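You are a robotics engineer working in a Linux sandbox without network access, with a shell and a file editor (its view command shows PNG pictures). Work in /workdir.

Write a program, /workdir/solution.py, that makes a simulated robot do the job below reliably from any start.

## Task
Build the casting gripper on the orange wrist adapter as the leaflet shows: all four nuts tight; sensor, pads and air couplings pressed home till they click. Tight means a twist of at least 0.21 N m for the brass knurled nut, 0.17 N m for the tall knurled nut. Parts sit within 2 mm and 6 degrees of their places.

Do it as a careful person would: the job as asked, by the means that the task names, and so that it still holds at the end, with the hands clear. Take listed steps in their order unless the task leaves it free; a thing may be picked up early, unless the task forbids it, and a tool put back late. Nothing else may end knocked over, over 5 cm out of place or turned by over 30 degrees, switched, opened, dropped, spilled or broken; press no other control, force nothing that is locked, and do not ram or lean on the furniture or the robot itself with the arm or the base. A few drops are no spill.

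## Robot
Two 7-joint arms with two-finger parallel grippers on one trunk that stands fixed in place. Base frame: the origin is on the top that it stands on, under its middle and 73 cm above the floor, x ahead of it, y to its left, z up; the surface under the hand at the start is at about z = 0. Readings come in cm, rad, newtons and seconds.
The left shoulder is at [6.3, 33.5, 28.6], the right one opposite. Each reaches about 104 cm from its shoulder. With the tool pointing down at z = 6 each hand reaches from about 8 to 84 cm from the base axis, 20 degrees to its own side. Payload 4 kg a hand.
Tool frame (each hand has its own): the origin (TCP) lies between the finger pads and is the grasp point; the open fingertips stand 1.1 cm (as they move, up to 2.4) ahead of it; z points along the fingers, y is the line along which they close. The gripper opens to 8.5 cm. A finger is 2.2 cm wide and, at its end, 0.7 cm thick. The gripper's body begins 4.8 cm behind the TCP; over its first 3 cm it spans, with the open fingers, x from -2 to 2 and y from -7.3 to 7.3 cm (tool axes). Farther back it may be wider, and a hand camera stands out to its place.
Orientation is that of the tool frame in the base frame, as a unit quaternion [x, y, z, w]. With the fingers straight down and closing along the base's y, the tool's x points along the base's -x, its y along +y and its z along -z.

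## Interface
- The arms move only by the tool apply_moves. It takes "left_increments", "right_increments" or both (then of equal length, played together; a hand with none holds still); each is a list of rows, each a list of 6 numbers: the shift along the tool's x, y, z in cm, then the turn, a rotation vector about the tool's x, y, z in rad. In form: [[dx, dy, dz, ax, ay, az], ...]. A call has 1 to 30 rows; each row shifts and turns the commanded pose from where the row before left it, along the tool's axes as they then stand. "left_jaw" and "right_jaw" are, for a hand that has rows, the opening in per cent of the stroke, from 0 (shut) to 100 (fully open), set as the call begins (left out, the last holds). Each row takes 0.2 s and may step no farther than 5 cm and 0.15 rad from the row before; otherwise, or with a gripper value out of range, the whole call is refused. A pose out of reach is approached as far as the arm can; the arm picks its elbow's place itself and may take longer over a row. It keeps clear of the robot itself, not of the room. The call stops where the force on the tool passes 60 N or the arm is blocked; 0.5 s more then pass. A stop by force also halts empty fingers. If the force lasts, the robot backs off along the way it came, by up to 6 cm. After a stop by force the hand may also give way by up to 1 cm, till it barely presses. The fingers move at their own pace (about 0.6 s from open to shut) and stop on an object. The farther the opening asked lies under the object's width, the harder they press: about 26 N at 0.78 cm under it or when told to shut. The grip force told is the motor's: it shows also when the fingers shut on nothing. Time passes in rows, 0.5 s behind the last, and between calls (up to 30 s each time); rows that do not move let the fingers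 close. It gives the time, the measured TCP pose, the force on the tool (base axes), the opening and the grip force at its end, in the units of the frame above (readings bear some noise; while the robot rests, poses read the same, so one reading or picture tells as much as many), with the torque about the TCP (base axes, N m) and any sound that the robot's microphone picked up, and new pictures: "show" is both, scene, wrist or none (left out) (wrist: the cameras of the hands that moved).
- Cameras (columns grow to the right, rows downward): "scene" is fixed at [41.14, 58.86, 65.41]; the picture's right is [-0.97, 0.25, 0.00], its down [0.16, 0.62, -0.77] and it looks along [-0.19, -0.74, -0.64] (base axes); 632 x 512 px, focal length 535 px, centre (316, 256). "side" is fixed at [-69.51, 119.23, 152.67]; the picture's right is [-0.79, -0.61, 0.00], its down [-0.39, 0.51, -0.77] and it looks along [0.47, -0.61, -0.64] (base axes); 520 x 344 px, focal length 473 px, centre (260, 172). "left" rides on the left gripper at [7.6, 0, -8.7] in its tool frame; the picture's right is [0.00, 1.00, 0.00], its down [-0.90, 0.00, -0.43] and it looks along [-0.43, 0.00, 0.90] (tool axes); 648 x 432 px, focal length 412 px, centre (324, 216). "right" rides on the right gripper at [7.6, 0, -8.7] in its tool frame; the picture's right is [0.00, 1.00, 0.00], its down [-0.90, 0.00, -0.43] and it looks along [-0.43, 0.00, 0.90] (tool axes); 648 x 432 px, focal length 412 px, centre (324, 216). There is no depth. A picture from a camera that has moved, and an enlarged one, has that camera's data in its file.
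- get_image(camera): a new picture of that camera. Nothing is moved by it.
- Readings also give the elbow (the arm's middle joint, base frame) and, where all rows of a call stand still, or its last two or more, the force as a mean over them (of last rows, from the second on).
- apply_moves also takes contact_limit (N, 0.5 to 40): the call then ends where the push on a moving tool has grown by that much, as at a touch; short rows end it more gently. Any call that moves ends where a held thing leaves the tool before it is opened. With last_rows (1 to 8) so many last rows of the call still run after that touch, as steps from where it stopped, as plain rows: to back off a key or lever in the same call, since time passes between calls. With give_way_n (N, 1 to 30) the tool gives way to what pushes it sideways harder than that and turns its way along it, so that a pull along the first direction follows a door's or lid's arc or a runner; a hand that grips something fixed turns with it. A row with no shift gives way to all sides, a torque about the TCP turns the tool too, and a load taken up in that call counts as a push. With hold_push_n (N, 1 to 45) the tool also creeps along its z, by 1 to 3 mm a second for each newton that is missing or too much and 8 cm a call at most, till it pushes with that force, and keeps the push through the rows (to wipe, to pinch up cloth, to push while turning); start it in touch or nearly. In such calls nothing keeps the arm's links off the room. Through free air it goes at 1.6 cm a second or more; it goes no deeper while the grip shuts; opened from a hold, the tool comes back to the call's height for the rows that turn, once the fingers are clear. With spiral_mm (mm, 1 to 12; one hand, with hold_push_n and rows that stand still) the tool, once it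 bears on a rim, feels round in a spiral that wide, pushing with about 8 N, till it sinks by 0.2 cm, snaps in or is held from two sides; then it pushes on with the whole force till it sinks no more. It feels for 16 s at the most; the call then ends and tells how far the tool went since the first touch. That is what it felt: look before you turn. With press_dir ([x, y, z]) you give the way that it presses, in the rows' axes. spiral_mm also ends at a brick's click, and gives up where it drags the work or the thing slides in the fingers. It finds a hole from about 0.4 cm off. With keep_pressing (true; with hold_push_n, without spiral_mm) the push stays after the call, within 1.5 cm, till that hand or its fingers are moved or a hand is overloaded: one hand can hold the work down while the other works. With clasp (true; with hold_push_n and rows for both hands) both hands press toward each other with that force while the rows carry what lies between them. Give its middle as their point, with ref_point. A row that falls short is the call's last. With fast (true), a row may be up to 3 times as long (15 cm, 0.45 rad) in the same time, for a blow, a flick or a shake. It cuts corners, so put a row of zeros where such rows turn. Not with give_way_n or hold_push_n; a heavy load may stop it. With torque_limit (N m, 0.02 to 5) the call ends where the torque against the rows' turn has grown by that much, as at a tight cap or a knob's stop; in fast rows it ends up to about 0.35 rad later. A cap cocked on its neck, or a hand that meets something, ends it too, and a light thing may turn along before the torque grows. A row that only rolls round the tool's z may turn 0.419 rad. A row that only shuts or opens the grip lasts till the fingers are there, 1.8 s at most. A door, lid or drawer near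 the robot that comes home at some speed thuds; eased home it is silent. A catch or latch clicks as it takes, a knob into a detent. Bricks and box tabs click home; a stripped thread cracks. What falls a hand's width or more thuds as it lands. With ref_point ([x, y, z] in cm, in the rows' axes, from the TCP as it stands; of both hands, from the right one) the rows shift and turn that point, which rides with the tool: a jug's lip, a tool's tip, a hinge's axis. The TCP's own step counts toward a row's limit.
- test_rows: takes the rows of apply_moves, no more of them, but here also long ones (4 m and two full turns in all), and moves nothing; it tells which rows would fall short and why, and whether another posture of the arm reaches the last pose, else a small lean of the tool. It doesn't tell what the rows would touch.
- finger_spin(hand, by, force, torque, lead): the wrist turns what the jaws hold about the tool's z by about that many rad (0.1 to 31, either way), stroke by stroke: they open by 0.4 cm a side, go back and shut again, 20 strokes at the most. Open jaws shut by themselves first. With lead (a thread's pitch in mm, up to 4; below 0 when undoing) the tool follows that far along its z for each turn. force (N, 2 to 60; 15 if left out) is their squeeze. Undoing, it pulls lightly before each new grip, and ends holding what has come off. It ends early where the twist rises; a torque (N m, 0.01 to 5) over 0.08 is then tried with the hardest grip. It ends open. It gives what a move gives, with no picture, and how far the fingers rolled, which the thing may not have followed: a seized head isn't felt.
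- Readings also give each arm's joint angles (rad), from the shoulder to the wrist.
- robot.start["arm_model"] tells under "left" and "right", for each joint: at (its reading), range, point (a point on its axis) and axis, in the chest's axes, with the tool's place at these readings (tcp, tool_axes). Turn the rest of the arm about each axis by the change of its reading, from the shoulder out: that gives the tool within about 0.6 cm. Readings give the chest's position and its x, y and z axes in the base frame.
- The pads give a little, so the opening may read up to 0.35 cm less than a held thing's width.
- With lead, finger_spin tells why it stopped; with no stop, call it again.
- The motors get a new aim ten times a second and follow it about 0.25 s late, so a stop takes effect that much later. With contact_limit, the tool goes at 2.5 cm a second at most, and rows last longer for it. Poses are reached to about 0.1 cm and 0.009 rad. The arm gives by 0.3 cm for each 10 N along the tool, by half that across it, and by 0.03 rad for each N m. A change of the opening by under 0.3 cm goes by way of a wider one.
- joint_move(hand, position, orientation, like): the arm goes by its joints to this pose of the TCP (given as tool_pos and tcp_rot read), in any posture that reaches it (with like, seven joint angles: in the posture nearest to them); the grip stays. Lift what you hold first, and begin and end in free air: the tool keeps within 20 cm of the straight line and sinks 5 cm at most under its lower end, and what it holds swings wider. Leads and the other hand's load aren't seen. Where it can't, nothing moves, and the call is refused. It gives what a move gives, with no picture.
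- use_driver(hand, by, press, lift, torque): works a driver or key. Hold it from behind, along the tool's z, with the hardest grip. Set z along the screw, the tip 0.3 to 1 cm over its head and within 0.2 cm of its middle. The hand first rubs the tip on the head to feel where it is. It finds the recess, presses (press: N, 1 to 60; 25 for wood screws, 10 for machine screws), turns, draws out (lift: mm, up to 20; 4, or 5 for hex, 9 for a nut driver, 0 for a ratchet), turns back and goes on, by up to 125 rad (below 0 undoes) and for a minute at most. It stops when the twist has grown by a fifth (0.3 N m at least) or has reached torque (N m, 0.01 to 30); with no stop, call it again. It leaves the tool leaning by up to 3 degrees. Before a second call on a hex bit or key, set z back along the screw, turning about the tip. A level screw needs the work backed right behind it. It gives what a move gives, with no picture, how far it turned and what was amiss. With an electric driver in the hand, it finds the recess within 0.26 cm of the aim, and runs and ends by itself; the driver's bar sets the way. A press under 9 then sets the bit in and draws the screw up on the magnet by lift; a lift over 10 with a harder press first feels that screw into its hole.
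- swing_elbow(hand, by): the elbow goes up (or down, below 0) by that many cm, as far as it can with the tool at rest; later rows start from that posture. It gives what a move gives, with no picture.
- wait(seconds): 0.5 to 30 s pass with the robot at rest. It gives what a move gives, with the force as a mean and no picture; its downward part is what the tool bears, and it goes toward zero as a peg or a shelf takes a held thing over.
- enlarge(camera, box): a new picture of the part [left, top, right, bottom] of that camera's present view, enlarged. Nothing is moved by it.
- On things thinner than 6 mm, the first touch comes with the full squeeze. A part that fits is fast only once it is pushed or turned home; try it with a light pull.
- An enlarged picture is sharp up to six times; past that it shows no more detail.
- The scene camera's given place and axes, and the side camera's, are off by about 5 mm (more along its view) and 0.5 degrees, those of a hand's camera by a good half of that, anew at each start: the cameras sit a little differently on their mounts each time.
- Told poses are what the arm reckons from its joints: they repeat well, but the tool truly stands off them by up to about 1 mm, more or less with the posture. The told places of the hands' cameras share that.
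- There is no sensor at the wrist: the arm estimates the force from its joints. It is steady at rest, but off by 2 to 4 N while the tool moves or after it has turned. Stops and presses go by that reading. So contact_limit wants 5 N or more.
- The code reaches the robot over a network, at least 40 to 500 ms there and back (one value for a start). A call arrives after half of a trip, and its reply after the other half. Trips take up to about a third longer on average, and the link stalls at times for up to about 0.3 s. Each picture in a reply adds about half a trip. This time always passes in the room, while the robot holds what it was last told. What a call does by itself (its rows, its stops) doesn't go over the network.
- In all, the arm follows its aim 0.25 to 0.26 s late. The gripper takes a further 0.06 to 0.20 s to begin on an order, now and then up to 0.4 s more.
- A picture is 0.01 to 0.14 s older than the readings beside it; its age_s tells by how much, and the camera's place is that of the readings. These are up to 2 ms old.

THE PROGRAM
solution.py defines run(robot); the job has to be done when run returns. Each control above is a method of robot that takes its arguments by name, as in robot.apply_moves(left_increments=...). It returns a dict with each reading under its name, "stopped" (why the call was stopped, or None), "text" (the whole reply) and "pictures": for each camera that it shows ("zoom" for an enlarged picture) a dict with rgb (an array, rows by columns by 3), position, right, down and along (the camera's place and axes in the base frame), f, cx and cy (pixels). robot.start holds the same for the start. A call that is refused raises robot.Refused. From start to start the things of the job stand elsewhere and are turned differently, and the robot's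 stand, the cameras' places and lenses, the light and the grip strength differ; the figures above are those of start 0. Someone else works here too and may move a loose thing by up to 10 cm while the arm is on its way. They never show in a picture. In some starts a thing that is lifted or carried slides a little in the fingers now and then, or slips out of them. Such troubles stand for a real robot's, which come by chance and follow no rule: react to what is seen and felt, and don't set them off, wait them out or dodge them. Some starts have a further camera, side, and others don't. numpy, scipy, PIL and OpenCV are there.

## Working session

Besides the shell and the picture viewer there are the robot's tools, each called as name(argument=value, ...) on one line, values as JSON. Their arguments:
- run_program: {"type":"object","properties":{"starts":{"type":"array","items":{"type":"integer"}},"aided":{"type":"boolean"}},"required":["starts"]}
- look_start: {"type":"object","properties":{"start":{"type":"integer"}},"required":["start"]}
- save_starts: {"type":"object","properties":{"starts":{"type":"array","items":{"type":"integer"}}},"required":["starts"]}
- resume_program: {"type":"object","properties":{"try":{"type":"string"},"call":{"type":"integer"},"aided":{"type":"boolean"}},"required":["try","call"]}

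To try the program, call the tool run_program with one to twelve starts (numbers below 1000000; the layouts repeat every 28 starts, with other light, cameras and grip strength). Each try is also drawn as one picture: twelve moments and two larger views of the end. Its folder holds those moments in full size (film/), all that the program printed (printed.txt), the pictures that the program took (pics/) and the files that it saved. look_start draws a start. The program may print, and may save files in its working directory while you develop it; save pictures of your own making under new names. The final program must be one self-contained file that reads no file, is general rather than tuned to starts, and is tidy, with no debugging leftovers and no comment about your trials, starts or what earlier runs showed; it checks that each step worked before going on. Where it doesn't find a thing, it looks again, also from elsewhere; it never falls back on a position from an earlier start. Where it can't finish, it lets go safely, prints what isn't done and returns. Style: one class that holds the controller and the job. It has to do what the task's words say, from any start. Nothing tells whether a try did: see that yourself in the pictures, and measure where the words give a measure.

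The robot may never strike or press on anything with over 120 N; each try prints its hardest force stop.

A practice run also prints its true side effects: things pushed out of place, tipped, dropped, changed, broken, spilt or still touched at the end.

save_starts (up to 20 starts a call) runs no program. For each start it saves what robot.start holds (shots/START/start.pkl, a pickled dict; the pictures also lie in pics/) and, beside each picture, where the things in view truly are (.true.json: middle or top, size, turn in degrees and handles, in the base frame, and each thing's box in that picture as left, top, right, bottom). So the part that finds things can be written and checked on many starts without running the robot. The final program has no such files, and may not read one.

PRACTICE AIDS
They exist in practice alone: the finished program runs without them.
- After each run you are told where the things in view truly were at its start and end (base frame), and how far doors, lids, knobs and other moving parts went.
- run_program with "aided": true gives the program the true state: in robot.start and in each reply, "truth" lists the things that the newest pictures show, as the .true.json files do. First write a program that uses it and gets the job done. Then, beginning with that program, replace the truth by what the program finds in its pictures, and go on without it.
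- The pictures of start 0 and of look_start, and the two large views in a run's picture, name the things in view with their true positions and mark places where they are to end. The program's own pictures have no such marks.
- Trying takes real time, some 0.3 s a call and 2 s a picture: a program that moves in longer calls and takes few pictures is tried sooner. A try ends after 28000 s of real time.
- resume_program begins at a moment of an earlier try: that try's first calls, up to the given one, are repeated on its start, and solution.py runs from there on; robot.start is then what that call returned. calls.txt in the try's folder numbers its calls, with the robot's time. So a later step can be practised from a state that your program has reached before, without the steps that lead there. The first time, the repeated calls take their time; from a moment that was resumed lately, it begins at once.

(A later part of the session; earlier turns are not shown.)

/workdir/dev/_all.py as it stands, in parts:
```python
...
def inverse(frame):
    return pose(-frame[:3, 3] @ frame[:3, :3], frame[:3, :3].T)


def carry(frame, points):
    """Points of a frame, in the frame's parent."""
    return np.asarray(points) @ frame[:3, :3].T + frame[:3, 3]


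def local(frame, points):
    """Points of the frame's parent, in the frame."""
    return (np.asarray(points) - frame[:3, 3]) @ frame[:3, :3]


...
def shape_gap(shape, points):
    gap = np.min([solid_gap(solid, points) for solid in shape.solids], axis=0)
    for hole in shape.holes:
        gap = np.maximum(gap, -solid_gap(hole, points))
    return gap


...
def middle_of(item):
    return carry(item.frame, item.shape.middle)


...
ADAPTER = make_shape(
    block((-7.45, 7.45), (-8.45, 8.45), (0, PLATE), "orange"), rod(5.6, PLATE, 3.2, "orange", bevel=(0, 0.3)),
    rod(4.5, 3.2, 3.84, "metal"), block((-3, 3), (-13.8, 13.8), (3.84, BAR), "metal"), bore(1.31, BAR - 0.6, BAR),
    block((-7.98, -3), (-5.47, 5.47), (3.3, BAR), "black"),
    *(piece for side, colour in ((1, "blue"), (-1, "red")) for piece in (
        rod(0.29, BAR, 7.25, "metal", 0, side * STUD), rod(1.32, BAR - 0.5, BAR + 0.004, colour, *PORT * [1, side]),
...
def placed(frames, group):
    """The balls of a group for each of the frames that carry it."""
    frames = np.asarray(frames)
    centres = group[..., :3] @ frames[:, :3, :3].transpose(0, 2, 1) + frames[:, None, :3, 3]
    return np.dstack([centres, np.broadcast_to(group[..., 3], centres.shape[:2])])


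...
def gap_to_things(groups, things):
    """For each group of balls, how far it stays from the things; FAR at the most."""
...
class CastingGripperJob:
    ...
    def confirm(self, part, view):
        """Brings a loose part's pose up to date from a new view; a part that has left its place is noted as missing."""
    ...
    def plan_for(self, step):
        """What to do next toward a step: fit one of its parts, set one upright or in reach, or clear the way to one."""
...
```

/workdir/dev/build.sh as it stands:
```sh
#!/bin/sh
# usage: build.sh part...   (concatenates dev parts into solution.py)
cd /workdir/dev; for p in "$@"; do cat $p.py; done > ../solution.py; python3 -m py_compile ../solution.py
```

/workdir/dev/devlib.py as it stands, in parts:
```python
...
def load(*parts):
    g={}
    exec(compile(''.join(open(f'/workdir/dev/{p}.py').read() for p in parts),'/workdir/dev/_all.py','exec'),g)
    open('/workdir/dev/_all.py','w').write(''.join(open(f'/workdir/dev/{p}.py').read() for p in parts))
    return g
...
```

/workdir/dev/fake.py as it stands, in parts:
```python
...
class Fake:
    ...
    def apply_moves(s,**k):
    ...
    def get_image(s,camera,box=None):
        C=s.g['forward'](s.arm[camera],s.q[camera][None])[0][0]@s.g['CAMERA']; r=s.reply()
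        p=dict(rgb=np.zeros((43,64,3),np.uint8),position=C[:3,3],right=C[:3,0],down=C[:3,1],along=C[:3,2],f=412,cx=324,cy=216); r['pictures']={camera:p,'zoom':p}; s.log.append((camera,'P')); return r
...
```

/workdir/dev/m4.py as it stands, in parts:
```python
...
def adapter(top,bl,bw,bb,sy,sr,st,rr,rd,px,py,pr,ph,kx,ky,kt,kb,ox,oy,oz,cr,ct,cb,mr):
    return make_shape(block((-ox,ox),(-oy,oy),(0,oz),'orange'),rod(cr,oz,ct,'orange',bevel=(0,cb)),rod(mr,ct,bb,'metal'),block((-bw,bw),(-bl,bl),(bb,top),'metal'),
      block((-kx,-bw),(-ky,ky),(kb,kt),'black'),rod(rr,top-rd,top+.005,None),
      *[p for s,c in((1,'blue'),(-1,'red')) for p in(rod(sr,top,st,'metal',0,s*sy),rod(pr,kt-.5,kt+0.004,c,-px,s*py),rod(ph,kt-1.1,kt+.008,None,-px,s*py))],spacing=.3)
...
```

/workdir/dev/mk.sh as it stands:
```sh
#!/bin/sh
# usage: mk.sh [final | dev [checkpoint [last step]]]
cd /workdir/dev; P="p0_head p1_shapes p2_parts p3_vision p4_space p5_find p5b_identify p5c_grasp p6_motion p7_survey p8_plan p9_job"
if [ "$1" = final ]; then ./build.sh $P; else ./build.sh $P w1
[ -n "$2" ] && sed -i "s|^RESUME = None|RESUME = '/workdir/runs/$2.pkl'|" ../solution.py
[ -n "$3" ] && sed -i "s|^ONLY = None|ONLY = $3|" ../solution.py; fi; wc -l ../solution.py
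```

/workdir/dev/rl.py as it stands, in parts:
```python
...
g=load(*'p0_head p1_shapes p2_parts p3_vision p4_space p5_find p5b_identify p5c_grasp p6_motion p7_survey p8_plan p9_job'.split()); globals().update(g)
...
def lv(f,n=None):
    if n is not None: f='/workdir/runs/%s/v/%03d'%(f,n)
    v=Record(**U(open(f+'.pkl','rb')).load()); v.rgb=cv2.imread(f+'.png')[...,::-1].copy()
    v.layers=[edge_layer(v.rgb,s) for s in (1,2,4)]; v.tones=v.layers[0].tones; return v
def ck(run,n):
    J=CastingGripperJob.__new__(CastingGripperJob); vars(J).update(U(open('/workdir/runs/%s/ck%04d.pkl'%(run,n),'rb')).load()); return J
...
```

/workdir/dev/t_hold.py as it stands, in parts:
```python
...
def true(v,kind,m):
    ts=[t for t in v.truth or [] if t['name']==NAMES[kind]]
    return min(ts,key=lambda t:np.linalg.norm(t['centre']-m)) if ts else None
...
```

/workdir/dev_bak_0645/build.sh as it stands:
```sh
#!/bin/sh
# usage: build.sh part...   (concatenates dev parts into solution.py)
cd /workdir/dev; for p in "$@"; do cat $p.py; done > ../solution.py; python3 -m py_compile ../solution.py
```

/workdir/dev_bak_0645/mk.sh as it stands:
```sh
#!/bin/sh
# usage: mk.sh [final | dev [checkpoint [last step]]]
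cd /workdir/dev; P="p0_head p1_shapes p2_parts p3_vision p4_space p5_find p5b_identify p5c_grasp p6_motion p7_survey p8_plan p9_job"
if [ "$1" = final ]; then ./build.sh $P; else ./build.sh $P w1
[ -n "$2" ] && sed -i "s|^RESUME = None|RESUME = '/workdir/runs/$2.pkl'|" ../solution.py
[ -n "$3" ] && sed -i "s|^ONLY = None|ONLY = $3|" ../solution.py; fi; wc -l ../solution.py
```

```bash
cd /workdir; python3 dev/rl.py 025_start223 l27 36 ; python3 - <<'E'
import json,glob
for f in sorted(glob.glob('/workdir/shots/27/**/*.true.json',recursive=True))[:1]:
    d=json.load(open(f)); 
    for t in (d if isinstance(d,list) else d.get('things',d)): print({k:v for k,v in t.items() if k!='box'})
E
```

```text
{'name': 'centring ring', 'centre': [34.5, -12.7, 2.1], 'size': [2.5, 2.5, 1.2], 'yaw': 98.0, 'tilt': 0, 'foot_top_z': [1.5, 2.8]}
{'name': 'gripper body', 'centre': [25.6, -35.4, 3.3], 'size': [26.0, 4.4, 6.4], 'yaw': 85.0, 'tilt': 3, 'foot_top_z': [-0.1, 6.6]}
{'name': 'gripper finger', 'centre': [28.0, -72.0, 2.2], 'size': [5.8, 2.4, 4.4], 'yaw': -142.0, 'tilt': 0, 'foot_top_z': [0.0, 4.4]}
{'name': 'gripper finger', 'centre': [40.8, -43.3, 2.2], 'size': [5.8, 2.4, 4.4], 'yaw': 177.0, 'tilt': 0, 'foot_top_z': [0.0, 4.4]}
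{'name': 'part sensor', 'centre': [41.1, -16.5, 1.4], 'size': [1.5, 1.5, 2.8], 'yaw': -86.0, 'tilt': 0, 'foot_top_z': [0.0, 2.8]}
{'name': 'blue air coupling', 'centre': [26.8, 9.4, 1.7], 'size': [1.8, 1.8, 3.4], 'yaw': -76.0, 'tilt': 0, 'foot_top_z': [0.0, 3.4]}
{'name': 'red air coupling', 'centre': [46.5, -33.4, 1.7], 'size': [1.8, 1.8, 3.4], 'yaw': 129.0, 'tilt': 0, 'foot_top_z': [0.0, 3.4]}
{'name': 'brass knurled nut', 'centre': [12.3, -54.6, 1.2], 'size': [2.8, 2.8, 2.0], 'yaw': 91.0, 'tilt': 53, 'foot_top_z': [-0.9, 3.2]}
{'name': 'brass knurled nut', 'centre': [17.8, -46.4, 1.0], 'size': [2.8, 2.8, 2.0], 'yaw': -7.0, 'tilt': 0, 'foot_top_z': [0.0, 2.0]}
{'name': 'tall knurled nut', 'centre': [35.8, -66.3, 1.9], 'size': [2.5, 2.5, 3.8], 'yaw': -65.0, 'tilt': 0, 'foot_top_z': [0.0, 3.8]}
{'name': 'tall knurled nut', 'centre': [41.9, -36.6, 2.7], 'size': [2.5, 2.5, 3.8], 'yaw': 133.0, 'tilt': 0, 'foot_top_z': [0.8, 4.6]}
{'name': 'nylon finger pad', 'centre': [22.1, -17.2, 1.1], 'size': [2.2, 2.2, 2.1], 'yaw': -160.0, 'tilt': 0, 'foot_top_z': [0.0, 2.1]}
{'name': 'nylon finger pad', 'centre': [41.0, 3.2, 1.1], 'size': [2.2, 2.2, 2.1], 'yaw': -6.0, 'tilt': 0, 'foot_top_z': [0.0, 2.1]}
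{'name': 'parts board', 'centre': [29.8, -57.8, 0.8], 'size': [15.0, 24.0, 1.5], 'yaw': -89.0, 'tilt': 0, 'foot_top_z': [0.0, 1.5]}
{'name': 'knurled pump nut', 'centre': [37.3, 17.5, 2.8], 'size': [2.5, 2.5, 2.6], 'yaw': 90.0, 'tilt': 0, 'foot_top_z': [1.5, 4.1]}
{'name': 'pump rotor', 'centre': [43.8, 19.0, 3.7], 'size': [4.0, 3.9, 4.4], 'yaw': 90.0, 'tilt': 0, 'foot_top_z': [1.5, 5.9]}
```

View /workdir/pics/l27.png

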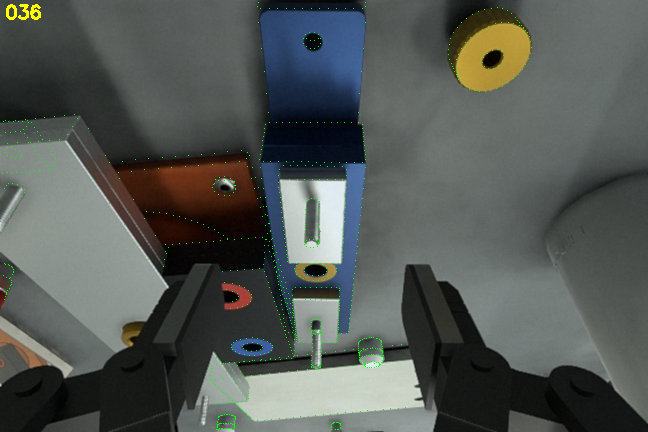

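```bash
cd /workdir; grep -E "^ 10[6-9]|^ 11[01]" runs/025_start223/log.txt | cut -c1-300; sed -n 108,112p runs/025_start223/calls.txt | cut -c1-600; cat > dev/t_x.py <<'E'
from rl import *
np.set_printoptions(precision=2,suppress=True,linewidth=180)
J=ck('025_start223',103); step=J.steps[1]; plan=J.plan_for(step); part=plan.part
J.confirm(part,lv('025_start223',36))
print('adapter',J.adapter.frame[:3,3],np.degrees(np.arctan2(J.adapter.frame[1,0],J.adapter.frame[0,0])))
print('body in adapter frame\n',inverse(J.adapter.frame)@part.frame)
pts=local(J.adapter.frame,carry(part.frame,part.shape.points)); g=shape_gap(ADAPTER,pts); print(g.min(), pts[g<0.12])
print('lowest',pts[np.argsort(pts[:,2])[:5]])
for t in J.loose: print(t.kind, local(J.adapter.frame,middle_of(t)), gap_to_things(placed([part.frame],np.c_[part.shape.points,0*part.shape.points[:,0]]),[t]))
E
python3 dev/t_x.py
```

```text
 106  276.7      play r 1 None {'contact_limit': '15'} at [ 25.15 -43.93  11.13] err [-0.11 -0.03 -0.01] [ 0 -6  4] F [0 0 0] Tz 0.0 w 5.83 q [-0.6  0.4  0.4  2.3 -0.5  0.9 -0.3] 
 107  280.7      play r 2 None {'contact_limit': '9'} at [ 25.13 -40.56   3.62] err [-0.06  0.02 -0.02] [ 0 -6  4] F [-4  0 -1] Tz -0.18 w 5.83 q [-0.6  0.6  0.2  2.4 -0.8  0.6 -0.1] 
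 108  282.5      play r 1 0  at [ 25.16 -40.58   3.61] err [-0.03  0.   -0.03] [ -5 -11   3] F [-4 -3 -1] Tz -0.13 w 4.41 q [-0.7  0.6  0.2  2.4 -0.8  0.6 -0.1] 
 109  284.0      play r 11 None {'contact_limit': '20'} at [ 25.14 -40.57   3.61] err [-0.01  0.01 -0.04] [ -4 -15  -1] F [0 0 0] Tz 0.2 w 4.41 q [-0.7  0.6  0.2  2.4 -0.8  0.6 -0.1] STOP
 109  284.0    ! take the body caught on something
 109  284.0  ! advance the body caught on something
 109  284.0  > recover
 110  285.2    STOPPED stopped in row 3 (right hand): the force on the tool passed its limit at 74 N (the readings are from after the stop); th
 111  286.1    play r 4 None  at [ 25.17 -40.6    4.14] err [ 0.02 -0.02  0.49] [-2 -6  4] F [ 0  0 15] Tz -0.17 w 4.41 q [-0.6  0.6  0.2  2.4 -0.7  0.6 -0.1] EXC
 111  286.1    > put_aside right
 111  286.1      > put_down right [  9.85 -63.98   0.  ]/[   0. -150.]
108 282.5 s apply_moves
109 284.0 s apply_moves
110 285.2 s apply_moves
111 286.1 s apply_moves
112 287.4 s apply_moves
adapter [ 35.85 -32.98   0.  ] 0.001502095720667332
body in adapter frame
 [[ -1.    -0.08   0.04 -10.39]
 [  0.08  -1.    -0.    -2.29]
 [  0.04   0.     1.     0.06]
 [  0.     0.     0.     1.  ]]
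-0.0569232549282539 [[-7.55  8.01 -0.04]
 [-7.52  8.01  0.64]
 [-7.55  5.51  3.35]
 [-7.87  5.53  3.37]
 [-7.54  5.2   0.63]
 [-7.42  5.19  3.35]
 [-7.47  4.58  3.35]
 [-7.52  3.96  3.35]
 [-7.57  3.35  3.35]
 [-7.62  2.74  3.35]
 [-7.67  2.12  3.35]
 [-7.72  1.51  3.35]
 [-7.77  0.9   3.35]
 [-7.82  0.28  3.36]
 [-7.87 -0.33  3.36]
 [-7.92 -0.94  3.36]
 [-7.97 -1.56  3.36]
 [-8.02 -2.17  3.36]
 [-8.07 -2.78  3.36]
 [-7.51  5.5   0.78]
 [-7.4   5.5   3.2 ]]
lowest [[-7.38 10.   -0.05]
 [-7.47  9.01 -0.05]
 [-7.55  8.01 -0.04]
 [-7.63  7.01 -0.04]
 [-7.71  6.02 -0.04]]
body [-10.24  -2.3    3.26] [-1.01]
sensor [ 5.3  16.48  1.4 ] [6.]
red coupling [10.72 -0.42  1.67] [6.]
finger [  5.02 -10.23   2.21] [6.]
brass nut [-17.99 -13.35   1.  ] [3.36]
brass nut [-23.45 -21.64   1.27] [6.]
finger [ -7.75 -38.91   2.2 ] [6.]
tall nut [  0.06 -33.23   1.88] [6.]
pad [-13.74  15.76   1.05] [4.4]
blue coupling [-9.04 42.42  1.67] [6.]
pad [ 5.19 36.21  1.06] [6.]
tall nut [ 13.   -34.     1.88] [6.]
```

```bash
cd /workdir
cat > solution.py <<'E'
import numpy as np
from scipy.spatial.transform import Rotation as R
def run(robot):
    r=dict(robot.start)
    def body():
        t=[t for t in r.get('truth') or [] if t['name']=='gripper body']
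        return t and (t[0]['centre'],t[0]['yaw'],t[0]['tilt'])
    def go(v,n=1,show=False,**k):
        M=R.from_quat(r['right_tcp_rot']).as_matrix()
        q=robot.apply_moves(right_increments=[[*(M.T@np.array(v,float)/n),0,0,0]]*n,**k,**({'show':'wrist'} if show else {}))
        r.update(q); print(v,k,r['right_tool_pos'],r['right_ft_force'],r['right_torque'],r['right_grip_width'],(q['stopped'] or '')[:60],q.get('heard',''),body() if show else '')
        return q['stopped']
    go([0,0,0],2,True,right_jaw=68)
    for k in range(12):
        if go([-0.4,0,0],2,k%3==2) or np.linalg.norm(r['right_ft_force'])>45: break
    go([0,0,0],2,True)
E
```

```text
(no output)
```

resume_program(try="025_start223", call=108, aided=true)

```text
start 223: the program ran to its end; ended at 294 s after 9 calls; force stops 0; side effects: gr body is still touched; picture: runs/026_start223/film.png
truly, at the start (base frame, cm): centring ring middle [34.5, -12.7, 2.1], turned 98.0 degrees; gripper body middle [25.6, -35.4, 3.3], turned 85.0 degrees; gripper finger middle [28.0, -72.0, 2.2], turned -142.0 degrees; gripper finger middle [40.8, -43.3, 2.2], turned 177.0 degrees; part sensor middle [41.1, -16.5, 1.4], turned -86.0 degrees; blue air coupling middle [26.8, 9.4, 1.7], turned -76.0 degrees; red air coupling middle [46.5, -33.4, 1.7], turned 129.0 degrees; brass knurled nut middle [12.3, -54.6, 1.2], turned 91.0 degrees; brass knurled nut middle [17.8, -46.4, 1.0], turned -7.0 degrees; tall knurled nut middle [35.8, -66.3, 1.9], turned -65.0 degrees; tall knurled nut middle [41.9, -36.6, 2.7], turned 133.0 degrees; nylon finger pad middle [22.1, -17.2, 1.1], turned -160.0 degrees; nylon finger pad middle [41.0, 3.2, 1.1], turned -6.0 degrees; parts board middle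 [29.8, -57.8, 0.8], turned -89.0 degrees; pump rotor middle [43.8, 19.0, 3.7], turned 90.0 degrees; knurled pump nut middle [37.3, 17.5, 2.8], turned 90.0 degrees
truly, at the end (base frame, cm): centring ring middle [35.8, -33.0, 5.2], turned 65.0 degrees; gripper body middle [25.5, -35.4, 3.2], turned 85.0 degrees; gripper finger middle [28.0, -72.0, 2.2], turned -142.0 degrees; gripper finger middle [40.8, -43.3, 2.2], turned 177.0 degrees; part sensor middle [41.1, -16.5, 1.4], turned -86.0 degrees; blue air coupling middle [26.8, 9.4, 1.7], turned -76.0 degrees; red air coupling middle [46.5, -33.4, 1.7], turned 129.0 degrees; brass knurled nut middle [12.3, -54.6, 1.2], turned 91.0 degrees; brass knurled nut middle [17.8, -46.4, 1.0], turned -7.0 degrees; tall knurled nut middle [35.8, -66.3, 1.9], turned -65.0 degrees; tall knurled nut middle [48.8, -67.1, 1.9], turned -73.0 degrees; nylon finger pad middle [22.1, -17.2, 1.1], turned -160.0 degrees; nylon finger pad middle [41.0, 3.2, 1.1], turned -6.0 degrees; parts board middle [29.8, -57.8, 0.8], turned -89.0 degrees; knurled pump nut middle [37.3, 17.5, 2.8], turned 90.0 degrees; parts board middle [33.8, 23.0, 0.8], turned -90.0 degrees
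[0, 0, 0] {'right_jaw': 68} [25.03, -40.62, 3.61] [-3.3, 0.7, -2.2] [0.09, -0.35, -0.02] 5.76   ([25.5, -35.4, 3.2], 85.0, 2)
[-0.4, 0, 0] {} [24.67, -40.56, 3.62] [-1.3, 1.2, -1.8] [0.0, -0.24, -0.08] 5.76   
[-0.4, 0, 0] {} [24.35, -40.6, 3.6] [2.9, 2.6, -2.0] [-0.14, -0.08, -0.15] 5.83   
[-0.4, 0, 0] {} [24.28, -40.58, 3.58] [11.9, 4.4, -5.8] [0.03, -0.03, 0.02] 5.97   ([25.5, -35.4, 3.2], 85.0, 2)
[-0.4, 0, 0] {} [24.18, -40.59, 3.53] [19.2, 6.9, -5.2] [-0.11, -0.29, 0.11] 6.12   
[-0.4, 0, 0] {} [24.12, -40.55, 3.49] [28.1, 10.0, -5.7] [-0.21, -0.24, -0.1] 6.29   
[-0.4, 0, 0] {} [24.02, -40.53, 3.45] [37.5, 12.4, -9.6] [-0.14, -0.09, -0.09] 6.4   ([25.5, -35.4, 3.2], 85.0, 1)
[-0.4, 0, 0] {} [23.95, -40.53, 3.39] [45.7, 14.0, -12.6] [-0.12, -0.54, -0.47] 6.52   
[0, 0, 0] {} [23.95, -40.53, 3.39] [45.4, 14.2, -12.3] [-0.22, -0.58, -0.5] 6.52   ([25.5, -35.4, 3.2], 85.0, 1)
```

```bash
cd /workdir; cat > dev/xp_head.py <<'E'
import numpy as np
from scipy.spatial.transform import Rotation as R
def run(robot):
    r=dict(robot.start); S={'M':R.from_quat(r['right_tcp_rot']).as_matrix()}
    def body():
        t=[t for t in r.get('truth') or [] if t['name']=='gripper body']
        return t and (t[0]['centre'],t[0]['yaw'],t[0]['tilt'])
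    def go(v,n=1,show=False,quiet=False,rows=None,**k):
        M=S['M']; rows=rows if rows is not None else [np.array(v,float)/n]*n
        q=robot.apply_moves(right_increments=[[*(M.T@np.array(x,float)),0,0,0] for x in rows],**k,**({'show':'wrist'} if show else {}))
        r.update(q)
        if not quiet or q['stopped']: print(np.round(v,2),r['right_tool_pos'],np.round(r['right_ft_force']),r['right_grip_width'],(q['stopped'] or '')[:70],q.get('heard',''),body() if show else '')
        return q['stopped']
    def rot(w,n=3):
        M=S['M']; r.update(robot.apply_moves(right_increments=[[0,0,0,*(M.T@np.array(w,float)/n)]]*n)); S['M']=R.from_rotvec(w).as_matrix()@M
    def to(p,n=3,**k): return go(np.array(p)-r['right_tool_pos'],n,**k)
    def F(): return np.linalg.norm(r['right_ft_force'])
E
cp dev/xp_head.py solution.py; cat >> solution.py <<'E'
    go([0,0,0],2,right_jaw=68)
    go([-3.0,0,0],10,True)
    for k in range(2):
        r.update(robot.wait(seconds=20)); go([0,0,0],2,True)
    print('rock')
    for k in range(3):
        go([0,0,0],rows=([[1.5,0,0]]*3+[[0,0,0]]+[[-1.5,0,0]]*3+[[0,0,0]]*3)*3,show=True)
    go([3,0,0],3,quiet=True); go([0,-3.3,7.5],3,quiet=True)
    print('end')
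    rot([-0.417,0,0],4); go([0,0,0],4,right_jaw=0)
    to([28.2,-47.3,7]); to([28.2,-47.3,2.62],10,contact_limit=9)
    for k in range(12):
        if go([-0.5,0,0],2,k%3==2) or F()>47: break
    go([0,0,0],2,True)
E
```

```text
(no output)
```

resume_program(try="025_start223", call=108, aided=true)

```text
start 223: the program ran to its end; ended at 380 s after 28 calls; force stops 0; side effects: gr body is still touched; picture: runs/027_start223/film.png
truly, at the start (base frame, cm): centring ring middle [34.5, -12.7, 2.1], turned 98.0 degrees; gripper body middle [25.6, -35.4, 3.3], turned 85.0 degrees; gripper finger middle [28.0, -72.0, 2.2], turned -142.0 degrees; gripper finger middle [40.8, -43.3, 2.2], turned 177.0 degrees; part sensor middle [41.1, -16.5, 1.4], turned -86.0 degrees; blue air coupling middle [26.8, 9.4, 1.7], turned -76.0 degrees; red air coupling middle [46.5, -33.4, 1.7], turned 129.0 degrees; brass knurled nut middle [12.3, -54.6, 1.2], turned 91.0 degrees; brass knurled nut middle [17.8, -46.4, 1.0], turned -7.0 degrees; tall knurled nut middle [35.8, -66.3, 1.9], turned -65.0 degrees; tall knurled nut middle [41.9, -36.6, 2.7], turned 133.0 degrees; nylon finger pad middle [22.1, -17.2, 1.1], turned -160.0 degrees; nylon finger pad middle [41.0, 3.2, 1.1], turned -6.0 degrees; parts board middle [29.8, -57.8, 0.8], turned -89.0 degrees; pump rotor middle [43.8, 19.0, 3.7], turned 90.0 degrees; knurled pump nut middle [37.3, 17.5, 2.8], turned 90.0 degrees
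truly, at the end (base frame, cm): centring ring middle [35.8, -33.0, 5.2], turned 65.0 degrees; gripper body middle [25.2, -35.4, 3.3], turned 84.0 degrees; gripper finger middle [28.0, -72.0, 2.2], turned -142.0 degrees; gripper finger middle [40.8, -43.3, 2.2], turned 177.0 degrees; part sensor middle [41.1, -16.5, 1.4], turned -86.0 degrees; blue air coupling middle [26.8, 9.4, 1.7], turned -76.0 degrees; red air coupling middle [46.5, -33.4, 1.7], turned 129.0 degrees; brass knurled nut middle [12.3, -54.6, 1.2], turned 91.0 degrees; brass knurled nut middle [17.8, -46.4, 1.0], turned -7.0 degrees; tall knurled nut middle [35.8, -66.3, 1.9], turned -65.0 degrees; tall knurled nut middle [48.8, -67.1, 1.9], turned -73.0 degrees; nylon finger pad middle [22.1, -17.2, 1.1], turned -160.0 degrees; nylon finger pad middle [41.0, 3.2, 1.1], turned -6.0 degrees; parts board middle [29.8, -57.8, 0.8], turned -89.0 degrees; pump flange middle [35.2, 26.0, 2.4], turned -90.0 degrees; pump liner middle [43.8, 27.0, 2.4], turned 90.0 degrees
[0 0 0] [25.03, -40.62, 3.61] [-3.  1. -2.] 5.76   
[-3.  0.  0.] [23.9, -40.51, 3.35] [ 52.  15. -14.] 6.59   ([25.5, -35.4, 3.2], 85.0, 1)
[0 0 0] [23.79, -40.53, 3.37] [ 48.  14. -14.] 6.55   ([25.4, -35.4, 3.2], 85.0, 1)
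[0 0 0] [23.68, -40.56, 3.42] [ 45.  13. -12.] 6.52   ([25.3, -35.4, 3.2], 84.0, 2)
rock
[0 0 0] [23.68, -40.54, 3.43] [ 46.  14. -11.] 6.52   ([25.3, -35.4, 3.2], 84.0, 2)
[0 0 0] [23.66, -40.56, 3.43] [ 44.  12. -10.] 6.52   ([25.2, -35.4, 3.2], 84.0, 2)
[0 0 0] [23.62, -40.58, 3.43] [ 44.  11. -11.] 6.52   ([25.2, -35.4, 3.2], 84.0, 2)
end
[0 0 0] [25.07, -43.95, 11.07] [-3.  0. -2.] 0.0   
[ 3.13 -3.35 -4.07] [28.14, -47.3, 6.93] [-3.  1. -1.] 0.0   
[ 0.06  0.   -4.31] [28.21, -47.3, 2.68] [ 0. -1.  1.] 0.0   
[-0.5  0.   0. ] [27.73, -47.29, 2.7] [ 2. -1. -0.] 0.0   
[-0.5  0.   0. ] [27.23, -47.28, 2.67] [ 2. -1. -0.] 0.0   
[-0.5  0.   0. ] [26.79, -47.29, 2.66] [ 2. -1.  1.] 0.0   ([25.2, -35.4, 3.2], 84.0, 2)
[-0.5  0.   0. ] [26.54, -47.35, 2.72] [ 7.  0. -1.] 0.0   
[-0.5  0.   0. ] [26.49, -47.33, 2.74] [16.  4. -5.] 0.0   
[-0.5  0.   0. ] [26.42, -47.33, 2.73] [24.  5. -8.] 0.0   ([25.2, -35.4, 3.2], 84.0, 2)
[-0.5  0.   0. ] [26.34, -47.34, 2.75] [32. 12. -8.] 0.0   
[-0.5  0.   0. ] [26.3, -47.37, 2.78] [ 34.   4. -15.] 0.0   
[-0.5  0.   0. ] [26.28, -47.38, 2.99] [44.  2. -5.] 0.0   ([25.2, -35.4, 3.3], 84.0, 2)
[-0.5  0.   0. ] [23.38, -47.29, 3.17] [ 1.  4. 11.] 0.0   
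[-0.5  0.   0. ] [23.38, -47.29, 3.17] [ 1.  4. 11.] 0.0   
[-0.5  0.   0. ] [23.29, -47.34, 3.2] [ 7.  3. 10.] 0.0   ([25.2, -35.4, 3.3], 84.0, 2)
[0 0 0] [23.28, -47.35, 3.2] [ 7.  3. 10.] 0.0   ([25.2, -35.4, 3.3], 84.0, 2)
```

```bash
cd /workdir; cp dev/xp_head.py solution.py; cat >> solution.py <<'E'
    for k in range(40):
        before=r['right_tool_pos'][0]
        if go([-(46-r['right_ft_force'][0])/30,0,0],6,quiet=True): break
        r.update(robot.wait(seconds=25))
        if k%3==0: r.update(robot.get_image(camera='right'))
        d=before-r['right_tool_pos'][0]
        print(k,round(d,2),r['right_tool_pos'],np.round(r['right_ft_force']),r['right_grip_width'],body() if k%3==0 else '')
        if d>1.2: break
    go([0,0,0],2,True)
E
```

```text
(no output)
```

resume_program(try="025_start223", call=108, aided=true)

```text
start 223: the program ran to its end; ended at 505 s after 20 calls; force stops 0; side effects: gr body is still touched; picture: runs/028_start223/film.png
truly, at the start (base frame, cm): centring ring middle [34.5, -12.7, 2.1], turned 98.0 degrees; gripper body middle [25.6, -35.4, 3.3], turned 85.0 degrees; gripper finger middle [28.0, -72.0, 2.2], turned -142.0 degrees; gripper finger middle [40.8, -43.3, 2.2], turned 177.0 degrees; part sensor middle [41.1, -16.5, 1.4], turned -86.0 degrees; blue air coupling middle [26.8, 9.4, 1.7], turned -76.0 degrees; red air coupling middle [46.5, -33.4, 1.7], turned 129.0 degrees; brass knurled nut middle [12.3, -54.6, 1.2], turned 91.0 degrees; brass knurled nut middle [17.8, -46.4, 1.0], turned -7.0 degrees; tall knurled nut middle [35.8, -66.3, 1.9], turned -65.0 degrees; tall knurled nut middle [41.9, -36.6, 2.7], turned 133.0 degrees; nylon finger pad middle [22.1, -17.2,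 1.1], turned -160.0 degrees; nylon finger pad middle [41.0, 3.2, 1.1], turned -6.0 degrees; parts board middle [29.8, -57.8, 0.8], turned -89.0 degrees; pump rotor middle [43.8, 19.0, 3.7], turned 90.0 degrees; knurled pump nut middle [37.3, 17.5, 2.8], turned 90.0 degrees
truly, at the end (base frame, cm): centring ring middle [35.8, -33.0, 5.2], turned 65.0 degrees; gripper body middle [22.7, -35.1, 3.4], turned 85.0 degrees; gripper finger middle [28.0, -72.0, 2.2], turned -142.0 degrees; gripper finger middle [40.8, -43.3, 2.2], turned 177.0 degrees; part sensor middle [41.1, -16.5, 1.4], turned -86.0 degrees; blue air coupling middle [26.8, 9.4, 1.7], turned -76.0 degrees; red air coupling middle [46.5, -33.4, 1.7], turned 129.0 degrees; brass knurled nut middle [12.3, -54.6, 1.2], turned 91.0 degrees; brass knurled nut middle [17.8, -46.4, 1.0], turned -7.0 degrees; tall knurled nut middle [35.8, -66.3, 1.9], turned -65.0 degrees; tall knurled nut middle [48.8, -67.1, 1.9], turned -73.0 degrees; nylon finger pad middle [22.1, -17.2, 1.1], turned -160.0 degrees; nylon finger pad middle [41.0, 3.2, 1.1], turned -6.0 degrees; parts board middle [29.8, -57.8, 0.8], turned -89.0 degrees; pump flange middle [35.2, 26.0, 2.4], turned -90.0 degrees; pump liner middle [43.8, 27.0, 2.4], turned 90.0 degrees
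0 0.19 [24.89, -40.62, 3.57] [37.  6. -2.] 4.41 ([25.4, -35.4, 3.2], 85.0, 1)
1 0.19 [24.7, -40.62, 3.58] [41. 10. -3.] 4.41 
2 0.16 [24.54, -40.64, 3.58] [43.  9. -2.] 4.41 
3 0.16 [24.38, -40.64, 3.6] [42.  7. -3.] 4.45 ([25.0, -35.4, 3.3], 83.0, 2)
4 0.15 [24.23, -40.67, 3.57] [39.  6. -2.] 4.48 
5 0.19 [24.04, -40.69, 3.59] [41.  8. -3.] 4.52 
6 0.19 [23.85, -40.71, 3.58] [42.  8. -2.] 4.56 ([24.7, -35.4, 3.3], 82.0, 5)
7 1.64 [22.21, -40.48, 3.61] [-3.  2. -1.] 4.41 
[0 0 0] [22.21, -40.5, 3.71] [-2.  2. -2.] 4.41   ([22.7, -35.1, 3.4], 85.0, 2)
```

```bash
cd /workdir; grep -vE "play|look" runs/025_start220/log.txt | cut -c1-230 | sed -n 1,140p
```

```text
   0    0.0  > survey
   0    0.0    > set_posture left
   2    4.8      swing_elbow [ 0.2  0.4  0.5  1.2 -0.2  1.6 -2.9] sag 0.4
   3    9.8      joint_move [ 0.1 -0.   0.2  1.7  0.   1.5 -1.5] sag 0.0
   3    9.8    > set_posture right
   5   14.4      joint_move [ 0.3 -0.  -0.3  1.7 -0.   1.5  1.5] sag 0.0
  19   35.2    swing_elbow [ 1.2 -0.3  0.5  2.   0.3  1.6 -2.3] sag 0.4
  22   39.9    swing_elbow [ 0.1 -0.3  0.2  2.   0.2  1.4 -1.5] sag 0.1
  35   61.1    > take_stock [14]
  37   68.6      examined [17.74 -2.73  3.  ] body@[17.79 -2.82  3.2 ] T0 s115.5 est-true [-0.01  0.08  0.  ] tilt 0.0 true 0 yaw 2.5 true -88.0
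  37   68.6      > make_way left [..]
  40   89.5      examined [14.48 27.77  1.3 ] ring@[14.11 28.01  0.63] T0 s27.8 est-true [-0.09  0.01  0.03] tilt 0.0 true 0 yaw 0.0 true -123.0
  40   89.5      > make_way right [..]
  43  102.7      examined [ 6.23 25.51  1.3 ] nothing
  43  102.7      > make_way left [..]
  45  111.0        swing_elbow [-0.2 -0.3  0.4  1.8  0.1  1.6  0.9] sag 0.5
  47  115.5      examined [25.97 35.52  1.3 ] red coupling@[25.78 35.83  1.67] T0 s19.6 est-true [-0.12  0.03 -0.03] tilt 0.0 true 0 yaw 0.0 true 157.0
  49  120.2      examined [39.49 12.53  1.3 ] pad@[39.41 12.37  1.06] T0 s15.9 est-true [-0.09  0.07 -0.04] tilt 0.0 true 0 yaw -0.0 true -64.0
  51  124.1      examined [25.99  6.27  1.3 ] pad@[25.51  6.92  1.06] T0 s13.2 est-true [-0.09  0.02 -0.04] tilt 0.0 true 0 yaw 0.0 true -166.0
  53  129.0      examined [26.   -9.48  2.13] tall nut@[25.45 -9.88  2.71] T0 s17.7 est-true [-0.05  0.02  0.01] tilt 0.0 true 0 yaw -0.0 true 164.0
  57  140.7      examined [ 32.   -16.72   1.3 ] tall nut@[ 35.29 -20.07   1.88] T0 s14.9 est-true [-0.11  0.03 -0.02] tilt 0.0 true 0 yaw -0.0 true -96.0
  59  145.9      examined [ 32.   -16.72   1.3 ] nothing
  61  152.7      examined [ 44.76 -32.97   1.3 ] brass nut@[ 44.85 -32.61   0.99] T0 s13.5 est-true [-0.05  0.09 -0.01] tilt 0.0 true 0 yaw -0.0 true -51.0
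  63  158.8      examined [ 20.01 -41.48   1.3 ] finger@[ 19.25 -42.12   2.2 ] T0 s29.6 est-true [-0.05  0.08  0.  ] tilt 0.0 true 0 yaw -115.0 true -115.0
  65  165.7      examined [ 10.5  -16.73   1.3 ] finger@[  9.83 -16.54   2.21] T0 s26.7 est-true [-0.07  0.06  0.01] tilt 0.0 true 0 yaw 106.6 true 105.0
  67  170.2      examined [11.25 -7.23  1.3 ] sensor@[11.3  -7.28  1.4 ] T0 s12.9 est-true [-0.1   0.02  0.  ] tilt 0.0 true 0 yaw 0.0 true -95.0
  69  175.3      examined [11.49 -2.73  1.3 ] brass nut@[11.13 -2.77  0.99] T0 s15.8 est-true [-0.07  0.03 -0.01] tilt 0.0 true 0 yaw 0.0 true 96.0
  71  181.4      examined [5.99 0.01 1.3 ] nothing
  73  185.9      examined [25.74  2.27  2.13] nothing
  75  190.6      examined [20.48 17.52  2.8 ] nothing
  77  193.9      examined [20.48 22.27  2.8 ] nothing
  79  197.5      examined [20.23 27.02  2.8 ] nothing
  81  201.1      examined [ 29.51 -36.48   1.3 ] nothing
  83  204.1      examined [ 34.26 -36.72   1.3 ] nothing
  85  208.6      examined [21.23 14.52  1.3 ] nothing
  85  208.6    adapter [30.74 -2.97  0.  ]/[0. 0.] missing ['blue coupling']
  85  208.6  < survey True cpu 77
  85  208.6  > clear_adapter
  85  208.6    > take plan(right pad@[25.51  6.92  1.06] T0 s13.2 c27 g0.12 tool [25.    7.27  3.35]/[148.7 -34.7] open 3.6 place [10.73 17.02  0.01]/[   0.  -175.3])
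  85  208.6      > make_way left [..]
  88  220.9      moved [0.04,0.00] pad@[25.55  6.9   1.06] T0 s8.2 est-true [-0.05  0.   -0.04] tilt 0.0 true 0 yaw 0.0 true -166.0
  88  220.9    ! take the pad needs another grip
  88  220.9  ! clear_adapter the pad needs another grip
  88  220.9  > recover
  88  220.9  > clear_adapter
  88  220.9    > take plan(right pad@[25.55  6.9   1.06] T0 s8.2 c31 g0.13 tool [25.17  7.17  3.41]/[147.6 145.3] open 2.8 place [10.73 17.02  0.  ]/[   0.  -175.3])
  88  220.9      > make_way left [..]
  90  229.4        swing_elbow [ 1.2 -0.5 -0.2  1.6  1.   1.7 -2. ] sag 0.9
  92  235.0        swing_elbow [ 0.2 -0.3  0.1  1.8  0.   1.6 -1.3] sag 0.0
  94  242.0      swing_elbow [ 1.5  0.8 -0.   1.6  0.5  1.2  0.1] sag 0.0
  96  243.5      moved [0.01,0.00] pad@[25.54  6.89  1.06] T0 s8.2 est-true [-0.06 -0.01 -0.04] tilt 0.0 true 0 yaw 0.0 true -166.0
 100  254.3    > put_down right [10.73 17.02  0.  ]/[   0.  -175.3]
 100  254.3      > make_way left [..]
 103  262.4      in hand change [-0.   -0.01  0.06] [ 0.09 -1.13 -0.06] agree [ 6.9 13. ] est-true [-0.1   0.   -0.05] tilt 1.0 true 0 yaw -175.1 true 18.0
 104  266.4      off [ 0.03 -0.1   0.77]
 105  268.8      off [-0.04 -0.11 -0.01]
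 107  271.8  < clear_adapter False cpu 3
 107  271.8  > recover
 107  271.8  > clear_adapter
 107  271.8    > take plan(right body@[17.79 -2.82  3.2 ] T0 s115.5 c16 g0.23 tool [17.77 -2.47  3.92]/[179.6  92.5] open 5.8 place [ 37.76 -42.97   0.01]/[  0. -60.])
 109  289.6      moved [0.05,0.00] body@[17.74 -2.84  3.2 ] T0 s49.6 est-true [-0.06  0.06  0.  ] tilt 0.0 true 0 yaw 2.4 true -88.0
 113  300.4    > put_down right [ 37.76 -42.97   0.01]/[  0. -60.]
 115  304.2      in hand change [-0.01 -0.01  0.06] [-0.06 -0.59  0.16] agree [40.6 67.6] est-true [-0.12  0.06 -0.1 ] tilt 0.5 true 1 yaw -59.8 true -150.0
 116  308.6      off [0.17 0.01 0.88]
 117  311.6      off [ 0.18 -0.   -0.04]
 119  314.2  < clear_adapter False cpu 14
 119  314.2  > recover
 119  314.2  > clear_adapter
 119  314.2    > drag plan(right tall nut@[25.45 -9.88  2.71] T0 s17.7 c9 g0.20 tool [25.46 -9.87  7.17]/[179.8 127. ] open 0.0 place [ 23.53 -14.5    0.83]/[ 0. -0.])
 123  343.8  < clear_adapter False cpu 16
 123  343.8  > recover
 124  345.4  > clear_adapter
 124  345.4    > search tall nut
 128  350.6      > take_stock [v043,v044]
 132  357.2        examined [ 26.   -10.98   2.13] tall nut@[ 25.72 -11.7    2.12] T71 s4.5 est-true [-0.38 -0.1   0.62] tilt 70.6 true 100 yaw -110.5 true -168.0
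 134  363.0        examined [27.73 14.02  1.3 ] nothing
 134  363.0        > make_way left [..]
 137  369.3        examined [19.73 14.27  1.3 ] nothing
 137  369.3        > make_way right [..]
 140  377.6        examined [19.73 25.27  2.8 ] nothing
 142  383.3        examined [25.75 -8.73  2.13] nothing
 144  386.3        examined [ 27.25 -13.23   1.3 ] nothing
 146  394.6        examined [28.24  4.27  2.13] nothing
 148  400.2        examined [19.73 21.02  2.8 ] nothing
 150  402.9        examined [25.23 32.52  1.3 ] nothing
 154  410.6        examined [28.47 42.27  1.3 ] nothing
 156  416.7        examined [22.99 -1.98  1.3 ] nothing
 158  421.3        examined [ 36.26 -36.22   1.3 ] nothing
 160  425.7        examined [ 31.01 -41.22   1.3 ] nothing
 160  425.7    > take plan(left tall nut@[ 25.72 -11.7    2.12] T71 s4.5 c32 g0.11 tool [ 24.62 -14.16   4.41]/[159.3  65.8] open 3.1 place [43.72 35.03  0.01]/[ 0.  91.2])
 160  425.7      > make_way right [..]
 163  439.0      moved [0.09,0.01] tall nut@[ 25.68 -11.73   2.19] T71 s1.9 est-true [-0.42 -0.13  0.69] tilt 70.7 true 100 yaw -111.3 true -168.0
 167  447.6    ! take the left hand did not get hold of the tall nut
 167  447.6  ! clear_adapter the left hand did not get hold of the tall nut
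 167  447.6  > recover
 168  449.3  > clear_adapter
 168  449.3    > search tall nut
 168  449.3      > make_way left [..]
 171  455.2      > make_way right [..]
 174  462.1      > take_stock [v061,v062]
 176  464.1        > make_way right [..]
 179  471.5        examined [ 26.   -10.73   2.13] tall nut@[ 26.03 -11.56   1.55] T100 s13.2 est-true [-0.07  0.04  0.05] tilt 99.7 true 100 yaw 79.4 true -168.0
 181  476.3        examined [20.48 15.02  1.3 ] nothing
 183  479.0        examined [20.48 20.52  2.8 ] nothing
 185  481.3        examined [20.48 25.02  2.8 ] nothing
 187  485.8        examined [25.25 -8.73  2.13] nothing
 187  485.8        > make_way right [..]
 190  493.5        examined [11.74 -4.98  1.3 ] nothing
 192  498.4        examined [36.74 13.53  1.3 ] nothing
 194  502.4        examined [ 33.25 -16.47   1.3 ] nothing
 196  512.0        examined [27.74  6.27  1.3 ] nothing
 196  512.0        > make_way left [..]
 199  521.5        examined [ 6.74 -0.99  1.3 ] nothing
 201  526.9        > make_way left [..]
 204  535.4        examined [31.48 14.03  1.3 ] nothing
 206  540.0        examined [25.98 29.02  2.8 ] nothing
 206  540.0        > make_way right [..]
 209  547.8        examined [25.98 31.77  1.3 ] nothing
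 209  547.8    > drag plan(left tall nut@[ 26.03 -11.56   1.55] T100 s13.2 c8 g0.43 tool [ 26.02 -11.58   5.23]/[172.3 -20.9] open 0.0 place [ 24.53 -14.37   1.86]/[99.7 79.4])
 209  547.8      > make_way right [..]
 214  572.0  < clear_adapter False cpu 35
 214  572.0  > recover
 215  573.6  > clear_adapter
 215  573.6    > search tall nut
 215  573.6      > make_way right [..]
 218  579.8      > make_way left [..]
 221  585.3      > take_stock [v078,v079]
 223  587.2        > make_way right [..]
 226  595.4        examined [ 26.   -10.73   2.13] tall nut@[ 26.02 -11.58   1.56] T99 s11.7 est-true [-0.08  0.02  0.06] tilt 99.2 true 100 yaw 74.9 true -168.0
 228  603.7        examined [20.48 15.02  1.3 ] nothing
 230  606.5        examined [20.48 20.52  2.8 ] nothing
 232  609.0        examined [20.48 25.02  2.8 ] nothing
 236  617.5        examined [29.72 43.03  1.3 ] nothing
 240  626.2        examined [22.22 43.02  1.3 ] nothing
 244  633.7        examined [17.22 43.27  1.3 ] nothing
 246  639.7        swing_elbow [-0.4  0.3  0.2  2.1 -0.5  0.8 -1.1] sag 0.1
 249  644.0        examined [38.47 43.03  1.3 ] nothing
 251  647.9        examined [25.5  -8.73  2.13] nothing
 253  653.2        examined [11.74 -4.98  1.3 ] nothing
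 255  658.4        examined [37.23 13.78  1.3 ] nothing
```

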